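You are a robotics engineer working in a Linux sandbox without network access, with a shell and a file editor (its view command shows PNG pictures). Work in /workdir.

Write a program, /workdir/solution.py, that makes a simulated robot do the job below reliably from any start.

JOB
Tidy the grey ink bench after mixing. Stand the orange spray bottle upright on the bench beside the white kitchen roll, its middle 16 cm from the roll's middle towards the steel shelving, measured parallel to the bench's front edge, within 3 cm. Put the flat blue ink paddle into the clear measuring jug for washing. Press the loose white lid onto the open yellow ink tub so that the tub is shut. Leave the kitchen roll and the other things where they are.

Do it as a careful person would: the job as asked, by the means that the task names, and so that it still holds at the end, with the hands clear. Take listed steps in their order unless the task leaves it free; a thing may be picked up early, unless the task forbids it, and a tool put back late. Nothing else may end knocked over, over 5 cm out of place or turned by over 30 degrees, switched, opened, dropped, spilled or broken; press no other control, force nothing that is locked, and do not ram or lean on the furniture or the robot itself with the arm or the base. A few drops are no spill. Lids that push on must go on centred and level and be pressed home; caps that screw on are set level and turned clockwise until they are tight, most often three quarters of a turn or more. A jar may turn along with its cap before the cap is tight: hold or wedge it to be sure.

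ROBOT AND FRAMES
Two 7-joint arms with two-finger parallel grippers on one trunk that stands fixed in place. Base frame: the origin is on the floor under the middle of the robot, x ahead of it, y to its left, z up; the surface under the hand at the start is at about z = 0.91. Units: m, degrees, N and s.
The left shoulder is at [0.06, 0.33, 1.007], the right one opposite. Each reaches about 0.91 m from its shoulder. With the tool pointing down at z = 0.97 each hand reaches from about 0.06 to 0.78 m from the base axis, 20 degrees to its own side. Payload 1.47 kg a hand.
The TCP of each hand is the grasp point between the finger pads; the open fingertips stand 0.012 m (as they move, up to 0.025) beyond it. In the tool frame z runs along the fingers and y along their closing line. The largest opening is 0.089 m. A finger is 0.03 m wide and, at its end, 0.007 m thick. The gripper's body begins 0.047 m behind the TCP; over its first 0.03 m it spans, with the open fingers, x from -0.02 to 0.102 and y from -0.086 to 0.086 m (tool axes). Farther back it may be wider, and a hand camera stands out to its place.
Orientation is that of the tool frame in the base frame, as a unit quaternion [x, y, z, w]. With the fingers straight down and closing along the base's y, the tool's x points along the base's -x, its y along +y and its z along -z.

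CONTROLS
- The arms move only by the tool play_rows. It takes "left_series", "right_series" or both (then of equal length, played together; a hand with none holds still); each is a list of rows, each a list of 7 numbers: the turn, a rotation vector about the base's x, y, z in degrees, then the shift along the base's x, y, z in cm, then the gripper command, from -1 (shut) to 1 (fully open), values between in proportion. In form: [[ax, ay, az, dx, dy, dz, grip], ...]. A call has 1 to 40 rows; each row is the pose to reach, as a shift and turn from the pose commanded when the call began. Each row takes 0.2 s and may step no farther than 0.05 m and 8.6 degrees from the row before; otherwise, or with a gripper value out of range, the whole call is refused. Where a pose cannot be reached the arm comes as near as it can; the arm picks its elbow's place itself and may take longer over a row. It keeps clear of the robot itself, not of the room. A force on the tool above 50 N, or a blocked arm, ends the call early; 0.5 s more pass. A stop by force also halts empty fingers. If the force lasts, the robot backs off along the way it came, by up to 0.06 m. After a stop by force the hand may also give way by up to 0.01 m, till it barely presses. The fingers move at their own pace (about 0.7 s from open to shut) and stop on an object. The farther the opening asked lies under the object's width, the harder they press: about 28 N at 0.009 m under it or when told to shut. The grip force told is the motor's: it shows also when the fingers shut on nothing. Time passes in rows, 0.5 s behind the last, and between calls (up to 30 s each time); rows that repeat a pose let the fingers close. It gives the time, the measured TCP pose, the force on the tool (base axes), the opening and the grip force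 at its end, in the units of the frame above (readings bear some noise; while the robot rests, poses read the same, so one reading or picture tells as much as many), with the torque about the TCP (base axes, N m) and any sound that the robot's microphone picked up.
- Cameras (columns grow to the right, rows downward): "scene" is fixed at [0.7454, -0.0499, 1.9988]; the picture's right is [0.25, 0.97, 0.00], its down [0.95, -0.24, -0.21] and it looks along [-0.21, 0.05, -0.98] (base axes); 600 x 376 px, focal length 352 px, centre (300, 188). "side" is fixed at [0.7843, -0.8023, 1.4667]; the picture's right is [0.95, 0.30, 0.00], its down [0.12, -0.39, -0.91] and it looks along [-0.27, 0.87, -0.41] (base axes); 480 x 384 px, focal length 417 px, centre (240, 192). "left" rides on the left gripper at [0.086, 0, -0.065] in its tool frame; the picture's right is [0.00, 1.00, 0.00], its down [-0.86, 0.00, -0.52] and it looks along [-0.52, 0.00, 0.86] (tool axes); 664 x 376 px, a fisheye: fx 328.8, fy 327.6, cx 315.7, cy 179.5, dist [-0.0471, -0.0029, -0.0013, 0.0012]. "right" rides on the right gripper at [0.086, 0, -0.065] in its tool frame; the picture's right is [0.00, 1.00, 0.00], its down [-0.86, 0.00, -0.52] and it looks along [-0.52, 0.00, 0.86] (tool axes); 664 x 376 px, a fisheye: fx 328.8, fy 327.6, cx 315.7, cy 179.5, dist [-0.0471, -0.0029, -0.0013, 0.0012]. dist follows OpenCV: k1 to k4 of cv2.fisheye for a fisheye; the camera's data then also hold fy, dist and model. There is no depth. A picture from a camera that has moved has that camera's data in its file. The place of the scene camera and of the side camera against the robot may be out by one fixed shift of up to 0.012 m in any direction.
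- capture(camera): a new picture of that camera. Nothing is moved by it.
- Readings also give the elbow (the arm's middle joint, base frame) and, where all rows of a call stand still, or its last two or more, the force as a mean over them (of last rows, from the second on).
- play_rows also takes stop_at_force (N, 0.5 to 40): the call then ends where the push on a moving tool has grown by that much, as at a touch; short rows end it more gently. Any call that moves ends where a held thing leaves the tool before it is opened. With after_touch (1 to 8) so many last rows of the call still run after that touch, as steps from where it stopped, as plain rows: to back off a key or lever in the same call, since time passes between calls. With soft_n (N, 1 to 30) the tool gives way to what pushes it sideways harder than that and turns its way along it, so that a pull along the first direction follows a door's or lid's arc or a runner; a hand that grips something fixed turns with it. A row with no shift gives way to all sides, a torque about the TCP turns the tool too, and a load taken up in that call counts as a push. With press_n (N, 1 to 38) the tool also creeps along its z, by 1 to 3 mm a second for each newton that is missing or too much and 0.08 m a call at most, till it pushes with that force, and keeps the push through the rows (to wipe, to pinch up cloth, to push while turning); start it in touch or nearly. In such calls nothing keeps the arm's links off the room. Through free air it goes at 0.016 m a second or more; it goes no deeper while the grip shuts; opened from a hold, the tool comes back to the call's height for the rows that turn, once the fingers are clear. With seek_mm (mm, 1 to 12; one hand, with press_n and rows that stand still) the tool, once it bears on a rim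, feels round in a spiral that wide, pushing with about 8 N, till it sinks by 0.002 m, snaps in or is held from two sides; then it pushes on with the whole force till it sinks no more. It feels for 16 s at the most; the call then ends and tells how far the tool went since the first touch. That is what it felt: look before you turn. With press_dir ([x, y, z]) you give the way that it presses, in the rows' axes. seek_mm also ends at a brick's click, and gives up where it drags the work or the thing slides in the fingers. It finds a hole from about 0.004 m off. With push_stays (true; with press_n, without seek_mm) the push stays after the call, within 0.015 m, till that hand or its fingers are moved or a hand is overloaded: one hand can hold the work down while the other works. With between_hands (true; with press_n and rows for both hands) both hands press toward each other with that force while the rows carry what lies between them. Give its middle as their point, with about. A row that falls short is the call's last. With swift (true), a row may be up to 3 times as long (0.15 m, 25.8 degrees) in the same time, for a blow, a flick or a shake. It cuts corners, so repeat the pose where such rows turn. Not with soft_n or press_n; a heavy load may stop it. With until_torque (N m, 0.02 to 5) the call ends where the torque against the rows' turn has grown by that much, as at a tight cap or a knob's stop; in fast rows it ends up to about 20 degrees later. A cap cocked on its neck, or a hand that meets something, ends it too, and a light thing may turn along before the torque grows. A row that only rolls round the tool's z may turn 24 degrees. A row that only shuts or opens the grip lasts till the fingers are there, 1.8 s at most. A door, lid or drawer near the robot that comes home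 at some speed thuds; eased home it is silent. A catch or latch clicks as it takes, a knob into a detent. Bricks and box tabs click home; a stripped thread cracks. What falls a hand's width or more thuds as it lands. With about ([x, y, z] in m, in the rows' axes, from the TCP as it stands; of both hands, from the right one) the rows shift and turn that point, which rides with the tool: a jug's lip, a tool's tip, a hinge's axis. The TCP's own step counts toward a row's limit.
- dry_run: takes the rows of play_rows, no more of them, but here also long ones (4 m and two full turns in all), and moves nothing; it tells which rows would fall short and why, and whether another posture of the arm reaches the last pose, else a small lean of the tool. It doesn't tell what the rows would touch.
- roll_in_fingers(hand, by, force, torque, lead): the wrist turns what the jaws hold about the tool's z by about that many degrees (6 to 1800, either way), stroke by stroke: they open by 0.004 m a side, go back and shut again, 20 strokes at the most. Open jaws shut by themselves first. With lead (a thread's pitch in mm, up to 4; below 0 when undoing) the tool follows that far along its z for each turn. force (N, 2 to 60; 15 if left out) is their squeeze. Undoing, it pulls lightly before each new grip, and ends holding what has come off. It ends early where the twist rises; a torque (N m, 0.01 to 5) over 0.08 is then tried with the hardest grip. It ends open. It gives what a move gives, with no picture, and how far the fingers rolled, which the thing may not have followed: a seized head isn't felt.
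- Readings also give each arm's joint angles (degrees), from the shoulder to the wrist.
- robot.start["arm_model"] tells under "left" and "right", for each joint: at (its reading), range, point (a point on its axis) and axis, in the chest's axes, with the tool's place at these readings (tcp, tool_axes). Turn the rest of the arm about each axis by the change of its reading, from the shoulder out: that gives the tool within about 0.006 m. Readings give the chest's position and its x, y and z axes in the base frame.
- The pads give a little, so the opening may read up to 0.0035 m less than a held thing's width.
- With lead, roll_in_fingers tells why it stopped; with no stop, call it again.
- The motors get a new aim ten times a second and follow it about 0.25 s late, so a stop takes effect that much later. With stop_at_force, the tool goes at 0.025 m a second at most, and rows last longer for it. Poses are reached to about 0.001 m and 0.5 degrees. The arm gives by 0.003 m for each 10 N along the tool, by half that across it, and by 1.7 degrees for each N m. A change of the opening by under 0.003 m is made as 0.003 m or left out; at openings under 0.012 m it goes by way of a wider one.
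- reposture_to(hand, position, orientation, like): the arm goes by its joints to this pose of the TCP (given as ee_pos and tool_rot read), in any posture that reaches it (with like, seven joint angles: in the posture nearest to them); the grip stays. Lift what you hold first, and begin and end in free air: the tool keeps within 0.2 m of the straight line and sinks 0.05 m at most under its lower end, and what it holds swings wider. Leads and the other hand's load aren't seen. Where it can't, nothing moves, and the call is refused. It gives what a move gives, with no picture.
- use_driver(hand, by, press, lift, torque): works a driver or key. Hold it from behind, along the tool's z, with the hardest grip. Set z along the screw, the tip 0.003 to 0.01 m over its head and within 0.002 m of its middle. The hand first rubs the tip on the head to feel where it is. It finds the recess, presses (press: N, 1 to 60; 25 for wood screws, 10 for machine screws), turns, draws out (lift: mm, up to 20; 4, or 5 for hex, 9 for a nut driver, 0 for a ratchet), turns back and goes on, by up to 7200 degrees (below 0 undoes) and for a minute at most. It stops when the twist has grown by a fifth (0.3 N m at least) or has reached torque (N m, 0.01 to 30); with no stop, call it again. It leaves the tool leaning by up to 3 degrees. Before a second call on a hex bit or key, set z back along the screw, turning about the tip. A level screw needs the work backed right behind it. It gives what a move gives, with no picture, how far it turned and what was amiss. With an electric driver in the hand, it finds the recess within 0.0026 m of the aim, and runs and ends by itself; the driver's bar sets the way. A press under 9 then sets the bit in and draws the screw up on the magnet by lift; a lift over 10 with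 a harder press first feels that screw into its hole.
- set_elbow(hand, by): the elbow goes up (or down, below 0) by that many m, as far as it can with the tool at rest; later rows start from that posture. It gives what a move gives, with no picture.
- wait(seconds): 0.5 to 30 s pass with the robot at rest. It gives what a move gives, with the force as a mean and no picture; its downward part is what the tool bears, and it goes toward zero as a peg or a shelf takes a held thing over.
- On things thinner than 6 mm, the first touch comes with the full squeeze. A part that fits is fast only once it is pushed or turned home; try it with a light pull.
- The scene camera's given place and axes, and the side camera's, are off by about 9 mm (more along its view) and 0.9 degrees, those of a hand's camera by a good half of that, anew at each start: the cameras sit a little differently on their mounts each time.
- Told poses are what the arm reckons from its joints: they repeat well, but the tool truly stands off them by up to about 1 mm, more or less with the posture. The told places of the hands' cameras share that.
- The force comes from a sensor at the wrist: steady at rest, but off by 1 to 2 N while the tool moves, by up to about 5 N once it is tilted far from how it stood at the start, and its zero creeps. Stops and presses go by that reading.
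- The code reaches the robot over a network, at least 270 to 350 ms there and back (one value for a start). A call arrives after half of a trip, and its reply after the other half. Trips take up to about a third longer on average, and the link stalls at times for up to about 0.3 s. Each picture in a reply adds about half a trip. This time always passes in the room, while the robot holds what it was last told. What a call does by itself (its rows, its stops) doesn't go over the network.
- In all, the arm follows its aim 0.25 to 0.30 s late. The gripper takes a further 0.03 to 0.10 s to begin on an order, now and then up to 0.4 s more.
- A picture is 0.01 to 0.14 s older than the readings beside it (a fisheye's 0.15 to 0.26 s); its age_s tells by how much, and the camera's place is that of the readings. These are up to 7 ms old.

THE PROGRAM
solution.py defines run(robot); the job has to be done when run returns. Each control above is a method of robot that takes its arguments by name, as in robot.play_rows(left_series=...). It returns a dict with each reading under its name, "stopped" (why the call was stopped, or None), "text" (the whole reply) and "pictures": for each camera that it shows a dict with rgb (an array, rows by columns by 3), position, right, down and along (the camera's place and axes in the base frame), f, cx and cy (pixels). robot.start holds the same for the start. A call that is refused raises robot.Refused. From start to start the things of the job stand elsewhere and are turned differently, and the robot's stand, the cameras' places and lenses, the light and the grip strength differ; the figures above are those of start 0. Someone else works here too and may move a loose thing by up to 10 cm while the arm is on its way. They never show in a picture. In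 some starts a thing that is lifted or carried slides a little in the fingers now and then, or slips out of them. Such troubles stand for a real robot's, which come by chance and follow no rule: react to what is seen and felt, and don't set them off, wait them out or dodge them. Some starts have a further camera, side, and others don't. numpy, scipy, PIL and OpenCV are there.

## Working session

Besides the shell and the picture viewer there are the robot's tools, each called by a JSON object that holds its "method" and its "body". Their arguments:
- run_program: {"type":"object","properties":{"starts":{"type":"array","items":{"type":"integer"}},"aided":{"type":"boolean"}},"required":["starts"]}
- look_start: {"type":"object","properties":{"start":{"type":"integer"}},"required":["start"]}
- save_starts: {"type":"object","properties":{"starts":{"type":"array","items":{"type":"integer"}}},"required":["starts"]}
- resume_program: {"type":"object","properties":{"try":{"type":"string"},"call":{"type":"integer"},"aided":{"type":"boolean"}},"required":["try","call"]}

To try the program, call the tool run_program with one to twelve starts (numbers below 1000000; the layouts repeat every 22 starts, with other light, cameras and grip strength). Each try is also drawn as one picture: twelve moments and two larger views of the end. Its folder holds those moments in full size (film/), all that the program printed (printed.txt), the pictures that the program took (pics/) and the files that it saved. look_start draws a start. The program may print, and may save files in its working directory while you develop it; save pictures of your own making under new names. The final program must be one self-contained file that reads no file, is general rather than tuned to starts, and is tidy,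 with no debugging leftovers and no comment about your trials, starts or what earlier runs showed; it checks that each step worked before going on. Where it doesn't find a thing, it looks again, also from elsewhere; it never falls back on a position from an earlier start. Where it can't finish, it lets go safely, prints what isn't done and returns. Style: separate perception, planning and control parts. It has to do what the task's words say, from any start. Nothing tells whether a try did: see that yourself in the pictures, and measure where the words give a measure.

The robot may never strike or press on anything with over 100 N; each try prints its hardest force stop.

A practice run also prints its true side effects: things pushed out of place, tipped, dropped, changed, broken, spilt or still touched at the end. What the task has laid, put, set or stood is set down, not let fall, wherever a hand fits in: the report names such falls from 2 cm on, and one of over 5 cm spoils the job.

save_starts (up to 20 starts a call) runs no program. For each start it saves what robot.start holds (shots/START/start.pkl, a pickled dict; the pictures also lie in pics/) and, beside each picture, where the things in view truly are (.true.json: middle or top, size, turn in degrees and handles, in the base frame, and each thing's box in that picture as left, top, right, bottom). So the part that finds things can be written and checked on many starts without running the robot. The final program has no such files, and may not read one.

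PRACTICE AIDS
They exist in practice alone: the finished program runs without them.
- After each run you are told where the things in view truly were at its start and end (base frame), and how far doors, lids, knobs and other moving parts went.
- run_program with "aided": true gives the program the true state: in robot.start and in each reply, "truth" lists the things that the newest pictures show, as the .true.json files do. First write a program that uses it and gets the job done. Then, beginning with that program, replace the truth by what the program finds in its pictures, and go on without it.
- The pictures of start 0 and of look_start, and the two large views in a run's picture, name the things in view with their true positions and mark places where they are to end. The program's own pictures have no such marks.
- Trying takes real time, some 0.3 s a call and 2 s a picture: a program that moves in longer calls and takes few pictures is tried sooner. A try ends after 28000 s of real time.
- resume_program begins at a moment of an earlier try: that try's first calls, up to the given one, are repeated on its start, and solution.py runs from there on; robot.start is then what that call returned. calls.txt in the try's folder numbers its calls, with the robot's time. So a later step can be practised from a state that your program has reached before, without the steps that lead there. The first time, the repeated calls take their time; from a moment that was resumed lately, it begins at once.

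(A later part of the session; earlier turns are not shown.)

```bash
cd /workdir; cat src/p4_job.py
```

```text
# =============================================================================
# The job: the three steps, each checked and if need be tried again
# =============================================================================

THINGS = ("bottle", "paddle", "brush", "tub", "roll", "lid", "jug")
STATIONS = (
    (("left", ready_pose("left")), ("right", ready_pose("right"))),
    (("left", reaching((0.58, 0.36, 1.31), 35 * DEG, 15 * DEG)),
     ("right", reaching((0.58, -0.10, 1.31), 48 * DEG, 20 * DEG))),
    (("right", reaching((0.58, -0.32, 1.31), 35 * DEG, -10 * DEG)),
     ("left", reaching((0.58, 0.10, 1.31), 48 * DEG, -20 * DEG))),
    (("left", reaching((0.36, 0.40, 1.31), 30 * DEG, -10 * DEG)),
     ("right", reaching((0.36, 0.0, 1.26), 25 * DEG, 45 * DEG))))
NEEDED_FOR = {"bottle": "roll", "paddle": "jug", "lid": "tub"}
GUARD = 8.0              # a push of so many newtons ends a move close to things
HOOKINGS = ((1, 0.0), (-1, 0.0), (1, 0.003), (-1, -0.003), (1, 0.0))    # way, offset sideways


class Worker:
    """Moves the arms about and keeps the scene true; the steps build on this."""

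    def __init__(self, robot):
        self.driver, self.scene = Driver(robot), Scene()
        self.eyes, self.planner = Eyes(self.driver, self.scene), Planner(self.driver, self.scene)
        self.things = self.scene.things
        self.busy = ()    # the hands that must stay where they are

    def go(self, hand, tool, **options):
        self.driver.move({hand: self.planner.route(hand, tool, **options).path})

    def free_hands(self):
        return [hand for hand in HANDS if hand not in self.busy]

    def release(self):
        self.busy, self.scene.carried = (), None

    def stand_aside(self):
        """Take the free hands out of the way, the higher one first."""
        for hand in sorted(self.free_hands(), key=lambda hand: -self.driver.pose(hand)[2, 3]):
            if norm(place_of(self.driver.pose(hand) - aside_pose(hand))) > 0.01:
                self.go(hand, aside_pose(hand), homing=1.0)

    def tour(self):
        """Views of the whole bench from many sides."""
        views = []
        for station in STATIONS:
            for hand, tool in station:
                if hand not in self.busy:
                    with suppress(Setback):
                        self.go(hand, tool)
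            views += self.eyes.look(*self.free_hands())
        with suppress(Setback):
            self.stand_aside()
        return views + self.eyes.look(*self.eyes.fixed)

    def survey(self):
        first = [self.eyes.view(*item) for item in self.driver.robot.start["pictures"].items()]
        views = self.tour()
        self.eyes.learn_room(first + views)
        self.eyes.find(views, THINGS)

    def require(self, *names):
        """Make sure that these things are in the scene, looking for them if they are not."""
        for name in names:
            if name not in self.things:
                self.stand_aside()
                self.eyes.find(self.eyes.look(), [name])
                if name in self.things:
                    self.relocate(name)
        if not all(name in self.things for name in names):
            views = self.tour()
            missing = self.eyes.review(views, self.scene.resting()).missing
            self.eyes.find(views, [name for name in THINGS
                                   if name in missing or name not in self.things])
        for name in names:
            if name not in self.things:
                raise Setback(f"the {name} is nowhere to be seen")

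    def close_views(self, target, distance=0.3, slants=(0.3, 0.6)):
        """Views of a place from nearby, taken with whichever free hand gets there best."""
        views = []
        for slant in slants:
            routes = {}
            for hand in self.free_hands():
                with suppress(Setback):
                    routes[hand] = self.planner.viewpoint(hand, target, distance, slant)
            if routes:
                hand = min(routes, key=lambda hand: routes[hand].cost)
                self.driver.move({hand: routes[hand].path})
                views += self.eyes.look(hand)
        return views

    def relocate(self, name):
        """Look closely at a thing that is in doubt; it is struck out if it isn't there."""
        self.stand_aside()
        views = self.eyes.look(*self.eyes.fixed)
        self.eyes.review(views, [name])
        close = self.close_views(SHAPES[name].middle_at(self.things[name]))
        if not self.eyes.review(views + close, [name]).missing:
            self.eyes.measure(views + close, name)
        elif close or not self.busy:
            self.eyes.find(views + close, [name])
        self.stand_aside()

    def confirm(self, *needed):
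        """Check with all cameras that things are where they were thought to be, and look
        closer if needed ones don't show. Gives the views, unless something has been moved."""
        views, before = self.eyes.look(), dict(self.things)
        moved, missing, unseen = self.eyes.review(views, self.scene.resting())
        for name in moved + [name for name in missing + unseen if name in needed]:
            self.relocate(name)
        for name, was in before.items():
            if name not in self.things or has_moved(name, was, self.things[name]):
                raise Setback(f"the {name} is not where it was")
        return views


class Hold(NamedTuple):
    """What a hand holds and how, and from where it was taken."""
    name: str
    hand: str
    grasp: np.ndarray
    origin: np.ndarray


class Carrier:
    """Takes the bottle or the paddle one stage nearer to where it belongs."""

    def __init__(self, worker):
        self.worker, self.driver, self.eyes = worker, worker.driver, worker.eyes
        self.things, self.transfers = worker.things, Transfers(worker.planner)
        self.hold, self.opening = None, OPEN    # how far the fingers open to come and go

    def advance(self, name):
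        try:
            self.worker.require(name, NEEDED_FOR[name])
        except Setback:
            self.let_go()    # with both hands free the search goes better
            raise
        try:
            destinations = self.transfers.destinations(name) if self.hold else self.pick(name)
            if part_at(name, self.hold.grasp) == "neck":
                self.drag(destinations)
            else:
                self.place(destinations, NEEDED_FOR[name])
        finally:
            self.follow_load()

    def pick(self, name):
        """Take hold of a thing; gives the destinations with which that was planned."""
        self.worker.stand_aside()
        _, hand, grasp, path, destinations = self.transfers.plan(name)
        self.opening = APPROACH_OPENING[part_at(name, grasp)]
        self.driver.grip(hand, self.opening)
        self.driver.move({hand: path})
        self.worker.busy = (hand,)
        try:
            self.reach(hand, name, grasp)
        except Setback:
            self.transfers.failures.append((name, hand, grasp))
            self.withdraw(hand)
            raise
        tool, origin = self.driver.pose(hand), self.things[name]
        self.hold = Hold(name, hand, inverse(origin) @ tool, origin)
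        self.worker.scene.carried = name
        if part_at(name, grasp) != "neck":
            self.driver.play({hand: shifted(tool, lift_for(name, self.worker.scene))}, 0.2)
        return destinations

    def drag(self, end):
        _, hand, grasp, _ = self.hold
        with suppress(Setback):
            self.driver.move({hand: shifted(end @ grasp, 0.002 * Z)}, 0.12,
                             stop_at_force=1.5 * GUARD)
        self.follow_load()
        self.withdraw(hand)

    def reach(self, hand, name, grasp):
        """Close in on a thing, correcting by what the hand's camera shows, and grip it."""
        self.eyes.measure(self.worker.confirm(name), name)
        for distance in (BACK_OFF / 2, 0.0):
            self.driver.move({hand: backed(self.things[name] @ grasp, distance)}, 0.15,
                             stop_at_force=GUARD)
            if self.eyes.measure(self.eyes.look(hand), name) is False:
                raise Setback(f"the {name} is no longer before the fingers")
        self.driver.grip(hand, 0.0)
        if abs(self.driver.opening(hand) - held_width(name, grasp)) > 0.008:
            raise Setback(f"the fingers did not close on the {name} as they should")

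    def withdraw(self, hand):
        self.driver.grip(hand, self.opening)
        self.hold = None
        self.worker.release()
        clear = backed(self.driver.pose(hand), BACK_OFF)
        self.driver.play({hand: clear}, 0.15, stop_at_force=GUARD)

    def follow_load(self):
        """Move what is held along in the scene, or strike it out if it has slipped away."""
        if self.hold:
            name, hand, grasp, _ = self.hold
            tool = self.driver.pose(hand)
            self.things[name] = tool @ inverse(grasp)
            if self.driver.opening(hand) < 0.006:
                del self.things[name]
                self.hold = None
                self.worker.release()
                inward = unit(self.driver.arms[hand].shoulder - place_of(tool))
                self.driver.play({hand: shifted(tool, 0.07 * Z + 0.02 * inward)}, 0.25,
                                 stop_at_force=GUARD)
                raise Setback(f"the {name} has slipped out of the fingers")

    def regard(self, views=None):
        """Update how the thing sits in the fingers; gives the thing's pose."""
        self.follow_load()
        name, hand, grasp, _ = self.hold
        views = views or self.eyes.look(hand, *self.eyes.fixed)
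        self.hold = self.hold._replace(grasp=self.eyes.grasp_seen(views, hand, name, grasp))
        self.follow_load()
        return self.things[name]

    def place(self, destinations, *needed):
        self.regard()
        name, hand, planned, _ = self.hold
        way, goal = self.transfers.way_to_place(hand, name, planned, destinations)
        self.driver.move({hand: way.path}, 0.6)
        self.follow_load()
        self.regard(self.worker.confirm(*needed))
        if displacement(name, inverse(planned), inverse(self.hold.grasp)) > 0.02:
            raise Setback(f"the {name} has shifted in the fingers")
        self.lower(goal)
        self.withdraw(hand)

    def lower(self, goal):
        """Set the thing down from above, and take it up again unless it rests as planned."""
        name, hand, grasp, _ = self.hold
        tool = goal @ grasp
        above = shifted(tool, (self.driver.pose(hand) - tool)[2, 3] * Z)
        self.driver.move({hand: above}, 0.3)
        if name == "bottle":
            touched = self.driver.touch(hand, tool)
            rests = touched and displacement(name, goal, self.regard()) < 0.012
        else:
            self.driver.touch(hand, tool, beyond=0.004)
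            self.follow_load()
            rests = displacement(name, goal, self.things[name]) < 0.015
        if not rests:
            self.driver.move({hand: above}, 0.25)
            raise Setback(f"the {name} did not come to rest as planned")

    def let_go(self):
        """Put what is still held back where it came from, or else down where it is."""
        if self.hold:
            with suppress(Setback):
                self.place([options(self.hold.origin)])
        if self.hold:
            hand = self.hold.hand
            self.driver.touch(hand, at_height(self.driver.pose(hand), 0.02))
            self.follow_load()
            self.withdraw(hand)


class Closer:
    """Brings the lid onto the tub and presses it home."""

    def __init__(self, worker):
        self.worker, self.driver, self.eyes = worker, worker.driver, worker.eyes
        self.things, self.lidding = worker.things, Lidding(worker.planner)
        self.pressed = self.home = False
        self.hanging = 0.0    # what the hands read as borne while the lid hangs free

    def advance(self, _):
        self.worker.require("lid", "tub")
        self.worker.stand_aside()
        if self.worker.scene.covered() and not self.pressed:
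            self.press()
            return
        clamp = self.lidding.clamp()
        slide = place_of(clamp.lid - self.things["lid"])
        if norm(slide) > 0.001:
            self.slide(slide)
        else:
            self.bring(clamp)

    def push_down(self, forces, slide=0 * Z):
        """Push on the lid's middle with shut fingers, with one force after the other
        until it snaps; gives the height down to which the fingertips came."""
        top = place_of(self.things["lid"]) + LID_HEIGHT * Z
        hand, tools = self.lidding.best_finger(top, top + slide)
        self.driver.grip(hand, 0.0)
        self.driver.move({hand: self.lidding.way_to_finger(hand, tools, slide)})
        self.worker.busy, snaps = (hand,), self.driver.snaps
        try:
            self.worker.confirm("lid")
            if not self.driver.touch(hand, shifted(self.driver.pose(hand), -0.05 * Z)):
                raise Setback("the fingers did not meet the lid")
            for force in forces:
                if self.driver.snaps == snaps:
                    self.driver.press(hand, force, slide)
            return self.driver.pose(hand)[2, 3] - fingertip_reach(0) - BENCH
        finally:
            self.worker.busy = ()
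            self.driver.move({hand: shifted(self.driver.pose(hand), 0.06 * Z)}, 0.4)

    def slide(self, slide):
        self.push_down([6.0], slide)
        self.things["lid"] = shifted(self.things["lid"], slide)

    def press(self):
        snaps = self.driver.snaps
        height = self.push_down([24.0, 34.0])
        self.pressed = True
        self.home = self.driver.snaps > snaps or height < LID_SEAT + LID_HEIGHT - 0.0005
        if not self.home:
            raise Setback("the lid did not snap home")
        self.things["lid"] = at_height(self.things["lid"], LID_SEAT)

    def spread(self, lid, rise=0.0, pace=0.15, **options):
        """Bring both hands to just outside the edge of a lid."""
        self.driver.span = WIDE
        self.driver.move({hand: clamp_pose(hand, shifted(lid, rise * Z), WIDE) for hand in HANDS},
                         pace, **options)

    def bring(self, clamp):
        for hand in HANDS:
            self.driver.grip(hand, CLAMP_OPENING)
            self.driver.move({hand: self.lidding.way_to_clamp(hand, clamp)})
        self.worker.busy, self.driver.span = HANDS, WIDE
        self.pressed = self.home = False
        try:
            self.take(clamp)
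            self.deliver(clamp)
        finally:
            self.let_go()

    def take(self, clamp):
        self.eyes.measure(self.worker.confirm("lid"), "lid")
        lid = pose(place_of(self.things["lid"]), axes_of(clamp.lid))
        self.spread(lid, 0.09)
        self.spread(lid, stop_at_force=GUARD)
        if self.eyes.measure(self.eyes.look(*HANDS), "lid") is False:
            raise Setback("the lid is no longer between the hands")
        self.driver.tare()
        self.driver.carry(lid, 0.06, CLAMP_RADIUS)
        self.worker.scene.carried = "lid"
        self.tighten(lid)

    def tighten(self, lid):
        """Close in on the lid until the hands squeeze it firmly."""
        for _ in range(7):
            self.things["lid"] = self.driver.clamped()[0]
            if self.driver.squeeze() > 0.75 * SQUEEZE:
                return
            self.driver.carry(lid)
        del self.things["lid"]
        raise Setback("the hands do not hold the lid")

    def carry(self, goal, pace):
        for _ in range(3):
            arrived = self.driver.carry(goal, pace)
            self.tighten(goal if arrived else self.driver.clamped()[0])
            if arrived:
                return
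        raise Setback("the lid cannot be carried on")

    def carry_to(self, place, height):
        """Take the lid across at carrying height, and then to that height over a place."""
        if norm(place_of(place - self.things["lid"])[:2]) > 0.012:
            self.carry(at_height(self.things["lid"], CARRY_HEIGHT), 0.3)
            self.carry(at_height(place, CARRY_HEIGHT), 0.4)
        self.carry(at_height(place, height), 0.3)

    def deliver(self, clamp):
        """Lay the lid on the tub; if that fails, take it back to where it lay."""
        origin = self.things["lid"]
        try:
            for way, offset in HOOKINGS:
                clamp = self.sight_tub(clamp)
                if self.hook(clamp.tub @ pose(offset * Y), way):
                    break
            self.set_down()
        except Setback:
            if "lid" in self.things:
                self.carry_to(origin, origin[2, 3] - BENCH)
            raise

    def sight_tub(self, clamp):
        """Hold the lid high over the tub, following that if it has been moved; gives the
        clamp with the tub where the cameras then show it."""
        for _ in range(3):
            self.carry_to(pose(place_of(self.things["tub"]), axes_of(clamp.tub)), LOOK_HEIGHT)
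            views = self.eyes.look()
            if self.eyes.measure(views, "tub"):
                return clamp._replace(tub=pose(place_of(self.things["tub"]), axes_of(clamp.tub)))
            if self.eyes.review(views, ["tub"]).missing:
                break
            clamp = self.lidding.onward()
        del self.things["tub"]
        raise Setback("the tub is not where it was")

    def hook(self, tub, way):
        """Dip the lid's edge outside the rim, draw it against the rim, which centres it,
        and level it; tells whether it has then sunk over the rim all round."""
        self.carry(hooked(tub, way, 0.004, -0.004, HOOK_TILT), 0.3)
        self.hanging = self.driver.borne()
        for depth in (0.002, 0.0035):
            self.carry(hooked(tub, way, 0.004, depth, HOOK_TILT), 0.05)
            if self.bears():
                break
        self.carry(hooked(tub, way, -0.004, depth, HOOK_TILT), 0.03)
        self.carry(hooked(tub, way, -0.005, 0.0035, HOOK_TILT / 3), 0.05)
        self.carry(hooked(tub, way, -0.006, 0.0035, 0.0), 0.05)
        return not self.bears()

    def bears(self):
        """Whether something pushes against the lid from below."""
        return self.driver.borne() - self.hanging > 2.0

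    def set_down(self):
        """Let the lid down step by step below the rim's level, until the tub bears it."""
        for depth in np.arange(0.005, 0.013, 0.0015):
            if self.bears():
                return
            self.carry(at_height(self.things["lid"], TUB_HEIGHT - depth), 0.05)
        raise Setback("the lid does not come to rest on the tub")

    def let_go(self):
        """Open the clamp and draw the hands up out of it."""
        if self.worker.busy:
            self.worker.release()
            self.worker.scene.infer_tub()
            lid = self.driver.clamped()[0]
            self.driver.carry(lid, 0.1, WIDE)
            self.spread(lid, 0.08, 0.4)


class Step(NamedTuple):
    words: str
    doer: object
    is_done: Callable


class Job:
    """Goes through the steps in their order and tells what is left undone."""

    ROUNDS, PASSES = 10, 3

    def __init__(self, robot):
        self.worker = Worker(robot)
        self.things = self.worker.things
        self.carrier, self.closer = Carrier(self.worker), Closer(self.worker)
        self.steps = {
            "bottle": Step("stand the bottle beside the roll", self.carrier, self.bottle_stands),
            "paddle": Step("put the paddle into the jug", self.carrier, self.paddle_is_in),
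            "lid": Step("press the lid onto the tub", self.closer, self.tub_is_shut)}

    def bottle_stands(self):
        bottle = self.things["bottle"]
        return (bottle[2, 0] > np.cos(10 * DEG)
                and norm(place_of(bottle) - bottle_goal(self.worker.scene)) < 0.022)

    def paddle_is_in(self):
        ends = transform(self.things["paddle"], PADDLE_HALF * np.array([X, -X]))
        ends = seen_from(self.things["jug"], ends)
        low, high = ends[np.argsort(ends[:, 2])]
        return norm(low[:2]) < JUG_RADIUS and low[2] < 0.04 and high[2] > JUG_HEIGHT

    def tub_is_shut(self):
        return self.closer.home and self.worker.scene.covered()

    def is_done(self, name):
        known = {name, NEEDED_FOR[name]} <= set(self.worker.scene.resting())
        return known and self.steps[name].is_done()

    @staticmethod
    def attempt(action, *arguments):
        """No failure ends the job: the robot has to get to letting go and telling."""
        try:
            action(*arguments)
        except Exception as error:
            print(f"{type(error).__name__}: {error}.")

    def look_over(self, name):
        if name in self.things:
            self.worker.relocate(name)
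        self.worker.require(name, NEEDED_FOR[name])
        if self.is_done(name):
            self.worker.confirm(NEEDED_FOR[name])

    def work_on(self, name):
        doer = self.steps[name].doer
        for _ in range(self.ROUNDS):
            if self.is_done(name):
                return
            self.attempt(doer.advance, name)
            if not self.worker.busy:
                self.attempt(self.look_over, name)
        self.attempt(doer.let_go)

    def run(self):
        self.attempt(self.worker.survey)
        for _ in range(self.PASSES):
            for name in self.steps:
                self.work_on(name)
            self.attempt(self.worker.stand_aside)
            self.attempt(self.worker.confirm, *NEEDED_FOR, *NEEDED_FOR.values())
            undone = [step.words for name, step in self.steps.items() if not self.is_done(name)]
            if not undone:
                break
        print("Not done: " + "; ".join(undone) if undone else "The bench is tidy.")


def run(robot):
    Job(robot).run()
```

```bash
cd /workdir; cat src/p1c_eyes.py src/p3a_state.py
```

```text
# ----- Keeping the scene up to date -----

SURE = {"bottle": 0.55, "paddle": 0.65, "brush": 0.5,
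        "tub": 0.5, "roll": 0.5, "lid": 0.5, "jug": 0.18}


def displacement(name, before, after):
    """How far a thing has moved: its middle if it is round, else the root mean square."""
    if name in RINGS:
        return norm(place_of(after - before))
    corners = SHAPES[name].corners
    return np.sqrt(np.mean(norm(transform(after, corners) - transform(before, corners)) ** 2))


def has_moved(name, before, after):
    return displacement(name, before, after) > (0.015 if name == "brush" else 0.011)


class Review(NamedTuple):
    """The things that have moved, those missing from their places and those out of sight."""
    moved: list
    missing: list
    unseen: list


class Eyes:
    """Takes pictures and writes what they show into the scene."""

    def __init__(self, driver, scene):
        self.driver, self.scene = driver, scene
        self.cameras = tuple(driver.robot.start["pictures"])
        self.fixed = tuple(camera for camera in self.cameras if camera not in HANDS)
        self.mounts = {}
        self.random = np.random.default_rng(0)

    def view(self, camera, picture):
        centres, radii = zip(*(self.driver.balls(hand) for hand in HANDS))
        return View(camera, picture, (np.vstack(centres), np.concatenate(radii)),
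                    self.mounts.get(camera, np.eye(4)), self.scene.things.get("jug"))

    def look(self, *cameras):
        return [self.view(camera, self.driver.picture(camera))
                for camera in cameras or self.cameras]

    def past_load(self, views):
        """The views, as far as the carried thing is not in the way."""
        name = self.scene.carried
        if name not in self.scene.things:
            return views
        return [view.without(SHAPES[name], self.scene.things[name]) for view in views]

    def learn_room(self, views):
        self.mounts = calibrate(views)
        self.scene.front, self.scene.wall, self.scene.end = find_bench(views)

    def search(self, views, name, near=None):
        """Look for a thing all over the bench, or within reach of a place."""
        if name not in RINGS:
            return find_coloured(views, name, self.scene, self.random)
        area = SEARCH_AREA if near is None else around(place_of(near), 0.13)
        finds = [find_round(views, name, self.scene, area)]
        if name == "lid":
            if "tub" in self.scene.things:
                area = around(place_of(self.scene.things["tub"]), 0.13)
            finds.append(find_round(views, name, self.scene, area, LID_SEAT + 0.003))
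        return max(finds, key=lambda find: find[1])

    def find(self, views, names):
        """Search afresh for these things; those not found are struck from the scene."""
        things, views = self.scene.things, self.past_load(views)
        for name in names:
            things.pop(name, None)
        for name in names:
            found, certainty = self.search(views, name)
            if certainty > SURE[name]:
                things[name] = found
        self.scene.infer_tub()

    def check(self, views, name, known):
        if name in RINGS:
            return fit_rings(views, RINGS[name], known)
        return fit_resting(views, name, known, 0.01, 0.1)

    def review(self, views, names):
        """Follow up these things in the views, and tell what has become of them."""
        things, views = self.scene.things, self.past_load(views)
        moved, missing, unseen = [], [], []
        for name in names:
            if name == "tub" and self.scene.covered():
                continue
            found, certainty = self.check(views, name, things[name])
            if certainty is None:
                unseen.append(name)
                continue
            if certainty < 1.2 * SURE[name]:
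                elsewhere, better = self.search(views, name, things[name])
                if better > 1.4 * certainty:
                    found, certainty = elsewhere, better
            if certainty < SURE[name]:
                missing.append(name)
            elif has_moved(name, things[name], found):
                things[name] = found
                moved.append(name)
        self.scene.infer_tub()
        return Review(moved, missing, unseen)

    def measure(self, views, name):
        """Refine where a resting thing is from close views. Tells whether they show it
        at about its place; None if they leave that open."""
        known, views = self.scene.things[name], self.past_load(views)
        if name in RINGS:
            found, certainty = fit_rings(views, RINGS[name], known, reach=0.012)
        else:
            found, certainty = fit_resting(views, name, known, 0.004, 0.03)
        if certainty is None:
            return None
        if certainty > SURE[name]:
            self.scene.things[name] = found
            self.scene.infer_tub()
        if certainty < 0.6 * SURE[name] or has_moved(name, known, found):
            return False
        return True if certainty > SURE[name] else None

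    def grasp_seen(self, views, hand, name, grasp):
        """The tool's pose in the frame of what it holds, as the views show it. Between
        the pads a thing can only slide along them and swing about the closing line."""
        tool, freedom = self.driver.pose(hand), ((0.008, 0.002, 0.008), (0.03, 0.15, 0.03))

        def fit(guess):
            found, certainty = fit_outline(views, name, guess, freedom, tool)
            return certainty or 0.0, inverse(found) @ tool

        certainty, seen = fit(tool @ inverse(grasp))
        if certainty < 1.2 * SURE[name]:
            slips = pose(self.random.normal(0, 0.02, (1500, 3)) * (1, 0, 1),
                         about(Y, self.random.normal(0, 25 * DEG, 1500)))
            guesses = tool @ slips @ inverse(grasp)
            guesses = guesses[np.argsort(-filling(views, name, self.random)(guesses))[:6]]
            better, other = max(map(fit, guesses), key=lambda result: result[0])
            if better > certainty + 0.1:
                certainty, seen = better, other
        return seen if certainty > SURE[name] else grasp


# =============================================================================
# Control: the robot's readings and its motions
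# =============================================================================

GIVE = 0.0004        # how far the hands close in on the lid for each newton that is missing
YIELD = 0.0003       # how far an arm gives way along the tool for each newton
SQUEEZE = 17.0       # the force with which both hands clamp the lid


class Driver:
    """Plays tool paths on the robot and keeps its latest readings."""

    def __init__(self, robot):
        self.robot, self.reply = robot, robot.start
        self.arms = {hand: Arm(hand, robot.start) for hand in HANDS}
        self.asked = {hand: OPEN for hand in HANDS}
        self.zeros = {hand: np.zeros(3) for hand in HANDS}
        self.span = WIDE    # how far from the middle of a clamped lid the hands are told to be
        self.snaps = 0      # how often a snap has been heard

    def pose(self, hand):
        axes = Rotation.from_quat(self.reply[f"{hand}_tool_rot"]).as_matrix()
        return pose(self.reply[f"{hand}_ee_pos"], axes)

    def joints(self, hand):
        return np.array(self.reply[f"{hand}_joint angles"]) * DEG

    def opening(self, hand):
        return self.reply[f"{hand}_gripper_width"]

    def force(self, hand):
        """The force on a tool, beyond what it read when last tared."""
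        return self.reply.get(f"{hand}_mean force", self.reply[f"{hand}_force"]) - self.zeros[hand]

    def balls(self, hand):
        centres, radii = self.arms[hand].balls(self.joints(hand)[None], self.opening(hand))
        return centres[0], radii

    def picture(self, camera):
        return self.robot.capture(camera=camera)["pictures"][camera]

    def tare(self):
        self.reply = self.robot.wait(seconds=0.5)
        self.zeros = {hand: self.zeros[hand] + self.force(hand) for hand in HANDS}

    def rows(self, hand, start, path):
        turns = rotation_vector(axes_of(path) @ axes_of(start).T) / DEG
        shifts = (place_of(path) - place_of(start)) * 100
        grips = np.full(len(path), 2 * self.asked[hand] / OPEN - 1)
        return np.c_[turns, shifts, grips].tolist()

    @staticmethod
    def subdivided(paths, pace):
        """The hands' paths with poses put in between, so that no row is too long."""
        counts = 1
        for path in paths.values():
            moves = inverse(path[:-1]) @ path[1:]
            size = np.maximum(norm(place_of(moves)) / 0.04,
                              norm(rotation_vector(axes_of(moves))) / (7.5 * DEG))
            counts = np.maximum(counts, np.ceil(size / pace).astype(int))
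        return {hand: np.concatenate([path[:1], *map(line, path[:-1], path[1:], counts)])
                for hand, path in paths.items()}

    def play(self, paths, pace=1.0, starts=None, **options):
        """Move the hands along their paths; tells whether they got to the end. The
        starts are the poses last commanded, where a load keeps the tools from them."""
        starts = starts or {hand: self.pose(hand) for hand in paths}
        paths = self.subdivided({hand: np.concatenate([starts[hand][None], path.reshape(-1, 4, 4)])
                                 for hand, path in paths.items()}, pace)
        steps = np.arange(1, len(next(iter(paths.values()))))
        for part in np.array_split(steps, -(-len(steps) // 40)):
            series = {f"{hand}_series": self.rows(hand, path[part[0] - 1], path[part])
                      for hand, path in paths.items()}
            try:
                self.reply = self.robot.play_rows(**series, **options)
            except self.robot.Refused as refusal:
                raise Setback(f"a move was refused: {refusal}") from refusal
            self.snaps += "snap" in str(self.reply.get("heard"))
            if self.reply["stopped"] or any("out of reach" in key for key in self.reply):
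                return False
        return True

    def move(self, paths, pace=1.0, **options):
        if not self.play(paths, pace, **options):
            raise Setback(f"a move was cut short: {self.reply['stopped'] or 'out of reach'}")

    def grip(self, hand, opening):
        if opening != self.asked[hand]:
            self.asked[hand] = opening
            self.play({hand: self.pose(hand)})

    def touch(self, hand, expected, force=3.0, beyond=0.015):
        """Lower the tool until it meets something at about the expected pose; tells
        whether it did."""
        start = self.pose(hand)
        near = shifted(expected, min(0.006, start[2, 3] - expected[2, 3]) * Z)
        if self.play({hand: near}, 0.12, stop_at_force=2 * force):
            self.play({hand: shifted(expected, -beyond * Z)}, 0.03, stop_at_force=force)
        return "force" in (self.reply["stopped"] or "")

    def press(self, hand, force, slide=0 * Z):
        """Push along the fingers, moving on sideways if asked."""
        steps = 6 + int(norm(slide) / 0.004)
        start = self.pose(hand)
        self.play({hand: line(start, shifted(start, slide), steps)}, press_n=force)

    def squeeze(self):
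        """The force with which the hands press on what is between them."""
        outward = unit(place_of(self.pose("left") - self.pose("right")))
        return outward @ (self.force("left") - self.force("right")) / 2

    def borne(self):
        """The force with which both tools together are pushed upwards."""
        return sum(self.force(hand)[2] for hand in HANDS)

    def clamped(self):
        """The pose of a lid between the hands, and how far the hands are from its middle."""
        left, right = (place_of(self.pose(hand)) for hand in HANDS)
        return (pose((left + right) / 2 - CLAMP_HEIGHT * Z, axes_from(Z, left - right)),
                norm(left - right) / 2)

    def carry(self, goal, pace=0.5, span=None):
        """Move both hands as if they took a lid straight to a goal; tells whether they got
        there. They end at that span, or else at the one that should give the right squeeze."""
        lid, radius = self.clamped()
        yielded = (radius - self.span) * lid[:3, 0]
        starts = {hand: shifted(self.pose(hand), -SIDE[hand] * yielded
                                - YIELD * self.force(hand)[2] * Z) for hand in HANDS}
        self.span = span or self.span - np.clip(GIVE * (SQUEEZE - self.squeeze()), -0.0025, 0.0025)
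        lids = line(lid, goal, 1 + int(norm(goal[:2, 0] - lid[:2, 0]) / 0.1))
        paths = {hand: clamp_pose(hand, lids, self.span) for hand in HANDS}
        arrived = self.play(paths, pace, starts)
        if self.reply["stopped"]:
            self.span = self.clamped()[1]
        return arrived
```

```bash
cd /workdir; cat src/p1a_views.py src/p1b_find.py
```

```text
# =============================================================================
# Perception: cameras, their calibration, and finding the bench and the things
# =============================================================================

SEARCH_AREA = ((0.18, 1.06), (-0.72, 0.80))


def grid(area, cell, z):
    xs, ys = (np.arange(low, high, cell) for low, high in area)
    return np.stack(np.broadcast_arrays(xs[:, None], ys[None, :], z), -1)


def around(place, reach):
    return tuple((place[i] - reach, place[i] + reach) for i in range(2))


def sample(image, pixels):
    """Image values at pixel positions of any array shape; zero outside the image."""
    flat = pixels.reshape(-1, 2).astype(np.float32)
    sheet = np.resize(flat, (len(flat) // 512 + 1, 512, 2))
    values = cv2.remap(image, sheet, None, cv2.INTER_LINEAR)
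    return values.reshape((-1,) + image.shape[2:])[:len(flat)].reshape(
        pixels.shape[:-1] + image.shape[2:])


def sample_finely(image, pixels):
    """Like sample, for few pixels of a plain image, and smooth enough to fit with."""
    return map_coordinates(image, pixels.T[::-1], output=float, order=1, mode="nearest")


def vertex(before, peak, after):
    """Where a parabola through three equally spaced values peaks, in steps."""
    return 0.5 * (before - after) / min(before - 2 * peak + after, -1e-9)


class View:
    """One picture, with its camera's model and a mask of where the robot is in the way."""

    def __init__(self, camera, picture, robot_balls, mount=np.eye(4), jug=None):
        self.camera, self.rgb = camera, np.ascontiguousarray(picture["rgb"][..., :3])
        self.told = pose(picture["position"], axes_from(picture["along"], picture["right"]))
        self.pose = self.told @ mount
        self.focal = np.array([picture["f"], picture.get("fy", picture["f"])])
        self.centre = np.array([picture["cx"], picture["cy"]])
        self.fisheye = picture["dist"] if picture.get("model") == "fisheye" else None
        self.clear = self.mask(*robot_balls)
        self.jug, self.outlines = jug, {}

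    def project(self, points):
        local = seen_from(self.pose, points)
        if self.fisheye is None:
            return local[..., :2] / np.maximum(local[..., 2:], 1e-3) * self.focal + self.centre
        off_axis = norm(local[..., :2]) + 1e-9
        angle = np.minimum(np.arctan2(off_axis, local[..., 2]), 1.5)
        bent = angle * np.polyval([*self.fisheye[::-1], 1.0], angle * angle)
        return local[..., :2] * (bent / off_axis)[..., None] * self.focal + self.centre

    def pixel_size(self, points):
        return norm(points - place_of(self.pose)) / self.focal[0]

    def mask(self, centres, radii):
        clear = np.zeros(self.rgb.shape[:2], np.float32)
        clear[2:-2, 2:-2] = 1
        if self.fisheye is not None:
            pixels = np.moveaxis(np.indices(clear.shape)[::-1], 0, -1)
            clear[norm((pixels - self.centre) / self.focal) > 0.97] = 0
        for centre, radius in zip(centres, radii + (0.005 if self.camera in HANDS else 0.015)):
            line_of_sight = centre - place_of(self.pose)
            if line_of_sight @ self.pose[:3, 2] > radius:
                disc = pose(centre, axes_from(line_of_sight, self.pose[:3, 0]))
                corners = self.project(transform(disc, circle(16) * radius))
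                cv2.fillPoly(clear, [np.int32(corners.clip(-5000, 5000))], 0)
        return clear

    def without(self, shape, where):
        """The same view, with a thing and what lies behind it masked out."""
        view = copy.copy(self)
        view.clear = self.clear.copy()
        for piece in shape.pieces:
            corners = np.int32(self.project(transform(where, piece)).clip(-5000, 5000))
            cv2.fillConvexPoly(view.clear, cv2.convexHull(corners), 0)
            cv2.polylines(view.clear, [cv2.convexHull(corners)], True, 0, 7)
        return view

    def sees(self, points):
        """Which points show in their true colour: the jug's wall washes it out."""
        seen = sample(self.clear, self.project(points)) > 0.99
        if self.jug is not None:
            low, eye = seen_from(self.jug, points), seen_from(self.jug, place_of(self.pose))
            share = np.clip((JUG_HEIGHT - low[:, 2:]) / (eye[2] - low[:, 2:]), 0, 1)
            radii = norm(np.linspace(low, low + share * (eye - low), 16)[..., :2])
            seen &= (radii.min(0) > JUG_RADIUS) | (radii.max(0) < JUG_RADIUS - 0.002)
        return seen

    @cached_property
    def colours(self):
        """The picture, smoothed a little and balanced so that the bench is grey."""
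        image = cv2.GaussianBlur(self.rgb.astype(np.float32), (0, 0), 0.6) + 4
        pixels = image[::4, ::4][self.clear[::4, ::4] > 0]
        dull = pixels[(np.ptp(pixels, axis=1) < 0.3 * pixels.max(1)) & (pixels.max(1) < 245)]
        if len(dull) > 100:
            image /= np.median(dull / dull.mean(1, keepdims=True), axis=0)
        return image

    @cached_property
    def edges(self):
        """Edge strength (0 to 1) times the cosine and sine of twice the gradient's angle."""
        level = cv2.GaussianBlur(np.log(self.colours + 20), (0, 0), 0.7)
        dx, dy = (cv2.Sobel(level, cv2.CV_32F, i, 1 - i, scale=1 / 8) for i in (1, 0))
        tensor = np.dstack([(dx * dx - dy * dy).sum(2), (2 * dx * dy).sum(2)])
        strength = norm(tensor)
        noise = np.median(strength[self.clear > 0]) if self.clear.any() else 1.0
        return tensor / (strength + 3 * noise + 1e-9)[..., None]

    def outline(self, colour):
        """Signed distance in pixels to the border of the patches of a colour."""
        if colour not in self.outlines:
            patches = COLOURS[colour](*np.moveaxis(self.colours, -1, 0)).astype(np.uint8)
            borders, _ = cv2.findContours(patches, cv2.RETR_EXTERNAL, cv2.CHAIN_APPROX_SIMPLE)
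            cv2.drawContours(patches, borders, -1, 1, cv2.FILLED)
            outside, inside = (cv2.distanceTransform(image, cv2.DIST_L2, 5).clip(0, 200)
                               for image in (1 - patches, patches))
            self.outlines[colour] = np.where(patches, 0.5 - inside, outside - 0.5)
        return self.outlines[colour]


COLOURS = {
    "orange": lambda r, g, b: (r - b > 0.5 * r) & (g < 0.72 * r) & (g - b > 0.13 * r) & (r > 50),
    "yellow": lambda r, g, b: (r - b > 0.55 * r) & (g > 0.68 * r) & (r > 70),
    "blue": lambda r, g, b: (b - r > 0.26 * b) & (b - g > 0.15 * b) & (b > 35),
}


# ----- Calibration: the paint flecks on the bench must coincide in all views -----

def fleck_map(view, cell):
    """The bench's texture as seen from above, where it is usable, and its corners."""
    points = grid(SEARCH_AREA, cell, BENCH)
    pixels = view.project(points)
    texture = np.log(cv2.GaussianBlur(sample(view.colours, pixels), (0, 0), 0.7) + 10)
    texture -= cv2.GaussianBlur(texture, (0, 0), 0.01 / cell)
    offsets = points - place_of(view.pose)
    sharp = view.pixel_size(points) * norm(offsets) / -offsets[..., 2] < 0.006
    usable = np.uint8(sharp & (sample(view.clear, pixels) > 0.99))
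    usable = cv2.erode(usable, np.ones((int(0.04 / cell),) * 2), borderValue=0)
    corners = cv2.goodFeaturesToTrack(norm(texture), 140, 0.02, 0.021 / cell, mask=usable,
                                      blockSize=int(0.011 / cell))
    return texture, usable, [] if corners is None else corners[:, 0, ::-1].astype(int)


def match_flecks(views, cell, reach):
    """Pairs of view numbers, and the two places on the bench where they see one fleck."""
    maps = [fleck_map(view, cell) for view in views]
    half, pairs, spots = int(0.017 / cell), [], []
    for a, b in itertools.combinations(range(len(views)), 2):
        (texture, _, corners), (other, usable, _) = maps[a], maps[b]
        for i, j in corners:
            wide = half + reach
            if not usable[i, j] or min(i, j, *np.subtract(usable.shape, (i + 1, j + 1))) < wide:
                continue
            fit = cv2.matchTemplate(other[i - wide:i + wide + 1, j - wide:j + wide + 1],
                                    texture[i - half:i + half + 1, j - half:j + half + 1],
                                    cv2.TM_CCOEFF_NORMED)
            m, n = np.unravel_index(fit.argmax(), fit.shape)
            if fit[m, n] > 0.8 and 0 < min(m, n) and max(m, n) < 2 * reach:
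                pairs.append((a, b))
                spots.append([(i, j), (i + m - reach + vertex(*fit[m - 1:m + 2, n]),
                                       j + n - reach + vertex(*fit[m, n - 1:n + 2]))])
    spots = np.reshape(spots, (-1, 2, 2)) * cell + np.array(SEARCH_AREA)[:, 0]
    return np.reshape(pairs, (-1, 2)).astype(int), np.insert(spots, 2, BENCH, axis=2)


def calibrate(views):
    """How each camera really sits on its mount. The views are corrected in place."""
    cameras = sorted({view.camera for view in views})
    which = [cameras.index(view.camera) for view in views]
    told = np.array([view.told for view in views])
    spread = np.array([[0.004] * 3 + [0.007] * 3 if camera in HANDS
                       else [0.012] * 3 + [0.014] * 3 for camera in cameras])

    def mounts(values):
        values = values.reshape(-1, 6) * spread
        return pose(values[:, :3], rotation(values[:, 3:]))

    def mismatch(values, pairs, rays, noise):
        poses = (told @ mounts(values)[which])[pairs]
        rays = np.einsum("nkij,nkj->nki", axes_of(poses), rays)
        hits = place_of(poses) + rays * (BENCH - poses[..., 2, 3:]) / rays[..., 2:]
        return np.r_[((hits[:, 0] - hits[:, 1])[:, :2] / noise[:, None]).ravel(), values]

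    values = np.zeros(spread.size)
    for cell, reach, scales in ((0.003, 14, (10, 3, 1.5)), (0.0015, 4, (1.5, 0.7))):
        pairs, spots = match_flecks(views, cell, reach)
        poses = np.array([view.pose for view in views])[pairs]
        offsets = spots - place_of(poses)
        rays = np.einsum("nkji,nkj->nki", axes_of(poses), offsets)
        noise = 0.0004 + 0.0009 * norm(norm(offsets) ** 2 / offsets[..., 2])
        for scale in scales:
            values = least_squares(mismatch, values, loss="cauchy", f_scale=scale, max_nfev=15,
                                   args=(pairs, rays, noise)).x
        for view, mount in zip(views, mounts(values)[which]):
            view.pose = view.told @ mount
    return dict(zip(cameras, mounts(values)))


# ----- Round things and the bench, found by edges that agree between the views -----

RINGS = {  # radius and height of each circular edge
    "tub": ((0.0605, 0.108),),
    "lid": ((0.0635, 0.009),),
    "roll": ((0.0555, 0.229), (0.0205, 0.229)),
    "jug": ((0.0595, 0.146), (0.051, 0.045), (0.0515, 0.01)),
}
JUG_HANDLE = mirrored((0.064, 0.01, 0.1345), (0.095, 0.01, 0.1345),   # ends of its edges
                      (0.094, 0.0105, 0.06), (0.094, 0.0105, 0.125),
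                      (0.0965, 0.0, 0.125), (0.0965, 0.009, 0.125)).reshape(-1, 2, 3)


def as_complex(pairs):
    return pairs[..., 0] + 1j * pairs[..., 1]


def edge_map(views, points):
    """The views' edges laid onto a level grid of points, as complex numbers with
    twice the gradient's angle, and how many views see each point."""
    total, seen = 0, 0
    for view in views:
        pixels = view.project(points)
        edges, clear = as_complex(sample(view.edges, pixels)), sample(view.clear, pixels)
        along_x, along_y = np.gradient(as_complex(pixels), axis=(0, 1))
        gradient = np.sqrt(edges).conj()
        laid = ((along_x * gradient).real + 1j * (along_y * gradient).real) ** 2
        total = total + laid * (clear * np.abs(edges) / (np.abs(laid) + 1e-9))
        seen = seen + clear
    return total, seen


def edge_support(views, points, tangents):
    """Mean agreement (-1 to 1) of the views' edges with curves through points (..., n, 3),
    and how well these show: a view in which a pixel spans a millimetre counts as one."""
    total, seen = 0, 0
    for view in views:
        pixels = view.project(points)
        heading = as_complex(view.project(points + 0.001 * tangents) - pixels) ** 2
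        agreement = -(as_complex(sample(view.edges, pixels)) * heading.conj()).real
        weight = sample(view.clear, pixels) * np.minimum(0.001 / view.pixel_size(points), 1.5)
        total = total + (weight * agreement / (np.abs(heading) + 1e-9)).mean(-1)
        seen = seen + weight.mean(-1)
    return total / (seen + 0.15), seen


def ring_map(views, rings, area, cell=0.003):
    """How well rings agree with the views, for each place on the bench in an area."""
    score = 0
    for radius, height in rings:
        edges, seen = edge_map(views, grid(area, cell, BENCH + height))
        steps = np.arange(-int(radius / cell) - 2, int(radius / cell) + 3) * cell
        offsets = steps[:, None] + 1j * steps
        band = np.maximum(1 - np.abs(np.abs(offsets) - radius) / cell, 0)
        kernel = np.exp(2j * np.angle(offsets)) * band / band.sum()
        support, seen, across = (
            cv2.filter2D(np.float32(image), -1, weights, borderType=cv2.BORDER_CONSTANT)
            for image, weights in ((edges.real, kernel.real), (seen, np.abs(kernel)),
                                   (edges.imag, kernel.imag)))
        score = score + (support + across) / np.sqrt((seen + 0.5) * len(views))
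    return score / len(rings)


def fit_rings(views, rings, guess, reach=0.006):
    """The pose near a guess at which rings agree best with the views, and how well they
    do; that is None where the views hardly show the place."""
    spokes = circle(60)
    points = np.vstack([spokes * radius + height * Z for radius, height in rings])
    tangents = np.tile(np.cross(Z, spokes), (len(rings), 1))
    steps = grid(((-4, 5), (-4, 5)), 1, 0.0).reshape(-1, 3)
    place = place_of(guess)
    for step in (reach / 4, reach / 12, 0.00015):
        support, seen = edge_support(views, (place + step * steps)[:, None] + points, tangents)
        place = place + step * steps[support.argmax()]
    if seen.mean() < 0.27:
        return guess, None
    return pose(place, axes_of(guess)), support.max()


def find_round(views, name, scene, area, level=0.0):
    """The pose of a round thing at a level over the bench, and how well it is seen."""
    places = grid(area, 0.003, BENCH)
    area = tuple((low - 0.075, high + 0.075) for low, high in area)
    score = ring_map(views, np.add(RINGS[name], (0, level)), area)
    score = score[25:25 + places.shape[0], 25:25 + places.shape[1]]
    if name == "tub" or level:
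        ink = colour_votes(views, "yellow", places + INK_LEVEL * Z)
        score *= ink < 0.15 if level else ink > 0.3
    room = scene.distance(places + 0.005 * Z, skip=(name, "paddle", "tub" if level else name))
    score *= (room > 0.03) & (scene.inset(places) > 0.02)
    best = places.reshape(-1, 3)[score.argmax()]
    found, support = fit_rings(views, RINGS[name], pose(best + level * Z))
    return (turn_jug(views, found) if name == "jug" else found), support or 0.0


def turn_jug(views, jug):
    """The jug's pose, turned so that its handle matches the views."""
    starts, ends = JUG_HANDLE.swapaxes(0, 1)
    points = np.linspace(starts, ends, 10).reshape(-1, 3)
    tangents = np.tile(unit(ends - starts), (10, 1))
    poses = pose(place_of(jug), about(Z, np.arange(0, 360, 1.5) * DEG))
    support, _ = edge_support(views, transform(poses, points),
                              tangents @ axes_of(poses).swapaxes(1, 2))
    return poses[support.argmax()]


def find_bench(views):
    """The bench's front edge and wall (x) and its end at the shelving (y)."""
    points = grid(SEARCH_AREA, 0.003, BENCH)
    edges, seen = edge_map(views, points)
    across = edges.real / (seen + 2)
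    xs, ys = points[:, 0, 0], points[0, :, 1]
    along_y = across[:, np.abs(ys) < 0.45].mean(1)
    front, wall = (xs[np.argmax(along_y * side)] for side in (xs < 0.5, xs > 0.75))
    along_x = -across[(xs > front) & (xs < wall)].mean(0)
    return front, wall, ys[np.argmax(along_x * (ys < -0.4))]


# ----- Coloured things, found by their outlines -----

COLOUR_OF = {"bottle": "orange", "paddle": "blue", "brush": "blue"}


def colour_votes(views, colour, points):
    """The share of the views that show a colour where points lie."""
    votes, seen = 0, 0.5
    for view in views:
        pixels = view.project(points)
        clear = sample(view.clear, pixels)
        depth = -sample(view.outline(colour), pixels) * view.pixel_size(points)
        votes, seen = votes + clear * np.clip(0.5 + depth / 0.006, 0, 1), seen + clear
    return votes / seen


def rim_points(view, shape, where):
    """Points of a shape, in its own frame, that form its coloured outline in a view."""
    eye, loops, rims = seen_from(where, place_of(view.pose)), [], []
    for piece in shape.pieces:
        rays = (piece - eye) @ axes_from(piece.mean(0) - eye, (1, 2, 3))
        if rays[:, 2].min() < 0.002:
            return np.zeros((0, 3))
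        hull = ConvexHull(rays[:, :2] / rays[:, 2:]).vertices
        loops.append(piece[np.r_[hull, hull[0]]])
    cones = [unit(np.cross(loop[1:] - eye, loop[:-1] - eye)) for loop in loops]
    for loop, own in zip(loops[:shape.coloured], cones):
        run = np.r_[0, norm(np.diff(loop, axis=0)).cumsum()]
        rim = np.array([np.interp(np.arange(0, run[-1], 0.004), run, part) for part in loop.T]).T
        for cone in cones:
            if cone is not own:
                rim = rim[(unit(rim - eye) @ cone.T).max(1) > 0.002]
        rims.append(rim)
    rim = np.vstack(rims)
    return rim[view.sees(transform(where, rim))]


def fit_outline(views, name, guess, freedom=(0.03, 0.5), frame=None, witnesses=1):
    """The pose near a guess whose outline matches the views best, and the share of
    that outline which the views confirm; it is None where fewer of them than the
    witnesses wanted show the place. Freedom is how far the guess may be off in place
    and in angle, for all axes or for each axis of a frame."""
    shape = SHAPES[name]
    frame = pose(shape.middle_at(guess)) if frame is None else frame
    spread = np.concatenate([np.broadcast_to(part, 3) for part in freedom])
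    local = inverse(frame) @ guess

    def varied(values):
        return frame @ pose(values[:3], rotation(values[3:])) @ local

    def misses(where, rims):
        return np.concatenate([
            sample_finely(view.outline(COLOUR_OF[name]), view.project(transform(where, rim)))
            * view.pixel_size(place_of(where)) for view, rim in zip(views, rims)])

    def residuals(values, rims, noise):
        return np.r_[misses(varied(values * spread), rims) / noise, values]

    where, values = guess, np.zeros(6)
    for scale in (0.008, 0.003, 0.001):
        rims = [rim_points(view, shape, where) for view in views]
        sizes = np.repeat([view.pixel_size(place_of(where)) for view in views],
                          [len(rim) for rim in rims])
        if sum(len(rim) >= 30 for rim in rims) < witnesses:
            return guess, None
        values = least_squares(residuals, values, loss="arctan", f_scale=0.5, max_nfev=15,
                               args=(rims, 3 * np.hypot(scale, sizes))).x
        where = varied(values * spread)
    confirmed = np.abs(misses(where, rims)) < 0.0012 + np.maximum(sizes, 0.001)
    return where, np.average(confirmed, weights=1 / sizes)


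def settled(name, where):
    """The pose at rest on the bench that is close to a given one, if there is any."""
    shape = SHAPES[name]
    for rest in RESTS[name]:
        turn = axes_of(where) @ axes_of(rest).T
        result = on_bench(0, 0, np.arctan2(turn[1, 0] - turn[0, 1], turn[0, 0] + turn[1, 1])) @ rest
        offset = shape.middle_at(where) - shape.middle_at(result)
        if name == "brush" or (turn[2, 2] > np.cos(25 * DEG) and abs(offset[2]) < 0.01):
            return shifted(result, offset * (1, 1, 0))
    return None


def fit_resting(views, name, guess, shift, turn):
    """Like fit_outline; a thing that seems to lie flat on the bench is kept so."""
    flat = settled(name, guess)
    if flat is None:
        return fit_outline(views, name, guess, (shift, turn))
    return fit_outline(views, name, flat, ((shift, shift, 0), (0, 0, turn)))


def nudged(poses, shape, shifts, turns):
    """Poses shifted along a thing's own axes and turned about its middle."""
    return poses @ pose(shape.middle + shifts, rotation(turns)) @ pose(-shape.middle)


def filling(views, name, random):
    """A function that tells how well a thing at some poses fills patches of its colour."""
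    shape, colour = SHAPES[name], COLOUR_OF[name]
    points = random.uniform(shape.corners.min(0) - 0.02, shape.corners.max(0) + 0.02, (6000, 3))
    depth = Shape(*shape.pieces[:shape.coloured]).distance(points)
    near = (np.abs(depth - 0.014) < 0.006) & (np.abs(points[:, 2] - shape.middle[2]) < 0.008)
    inside, beside = points[depth < 0][:40], points[near][:40]
    return lambda poses: (colour_votes(views, colour, transform(poses, inside)).mean(-1)
                          - 0.7 * colour_votes(views, colour, transform(poses, beside)).mean(-1))


def rough_poses(views, name, cells, random):
    """A few distinct poses at which a thing fills cells of its colour, the best first."""
    shape, merit = SHAPES[name], filling(views, name, random)
    first, second = cells[random.integers(len(cells), size=(2, 40000))]
    keep = np.argsort(np.abs(norm(second - first) / shape.radius - 0.9) > 0.6, kind="stable")[:1500]
    length = unit((second - first)[keep] * (1, 1, name != "brush") + 1e-6 * X)
    width = np.cross(Z, length) + random.normal(size=length.shape) * np.abs(length[:, 2:])
    poses = pose((first + second)[keep] / 2, laid(axes_from(length, width))) @ pose(-shape.middle)
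    poses = poses[np.argsort(-merit(poses))[:60]]
    for size in (0.014, 0.009, 0.005):
        shifts, turns = random.normal(0, size, (2, 16, len(poses), 3))
        tried = np.concatenate([poses[None], nudged(poses, shape, shifts, 12 * turns)])
        poses = tried[merit(tried).argmax(0), np.arange(len(poses))]
    chosen = []
    for where in poses[np.argsort(-merit(poses))]:
        if all(norm(place_of(where - other)) > 0.025 or where[:3, 0] @ other[:3, 0] < 0.9
               for other in chosen):
            chosen.append(where)
    return chosen[:5]


def find_coloured(views, name, scene, random):
    """The pose of a coloured thing anywhere over the bench, and how well it is seen."""
    cells = np.vstack([grid(SEARCH_AREA, 0.011, BENCH + height).reshape(-1, 3)
                       for height in np.arange(0.006, 0.25, 0.02)])
    cells = cells[scene.inset(cells) > -0.02]
    cells = cells[colour_votes(views, COLOUR_OF[name], cells) > 0.55]
    if len(cells) < 3:
        return pose(), 0.0
    turns = {"bottle": X, "paddle": Z, "brush": Z}[name] * [[0], [np.pi]]
    guesses = [nudged(where, SHAPES[name], 0, turn)
               for where in rough_poses(views, name, cells, random) for turn in turns]
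    fits = [fit_outline(views, name, guess, witnesses=2) for guess in guesses]
    fits = sorted((fit for fit in fits if fit[1]), key=lambda fit: -fit[1])[:3]
    fits = [fit_resting(views, name, where, 0.03, 0.5) for where, _ in fits]
    return max([(pose(), 0.0), *fits], key=lambda fit: fit[1] or 0.0)
```

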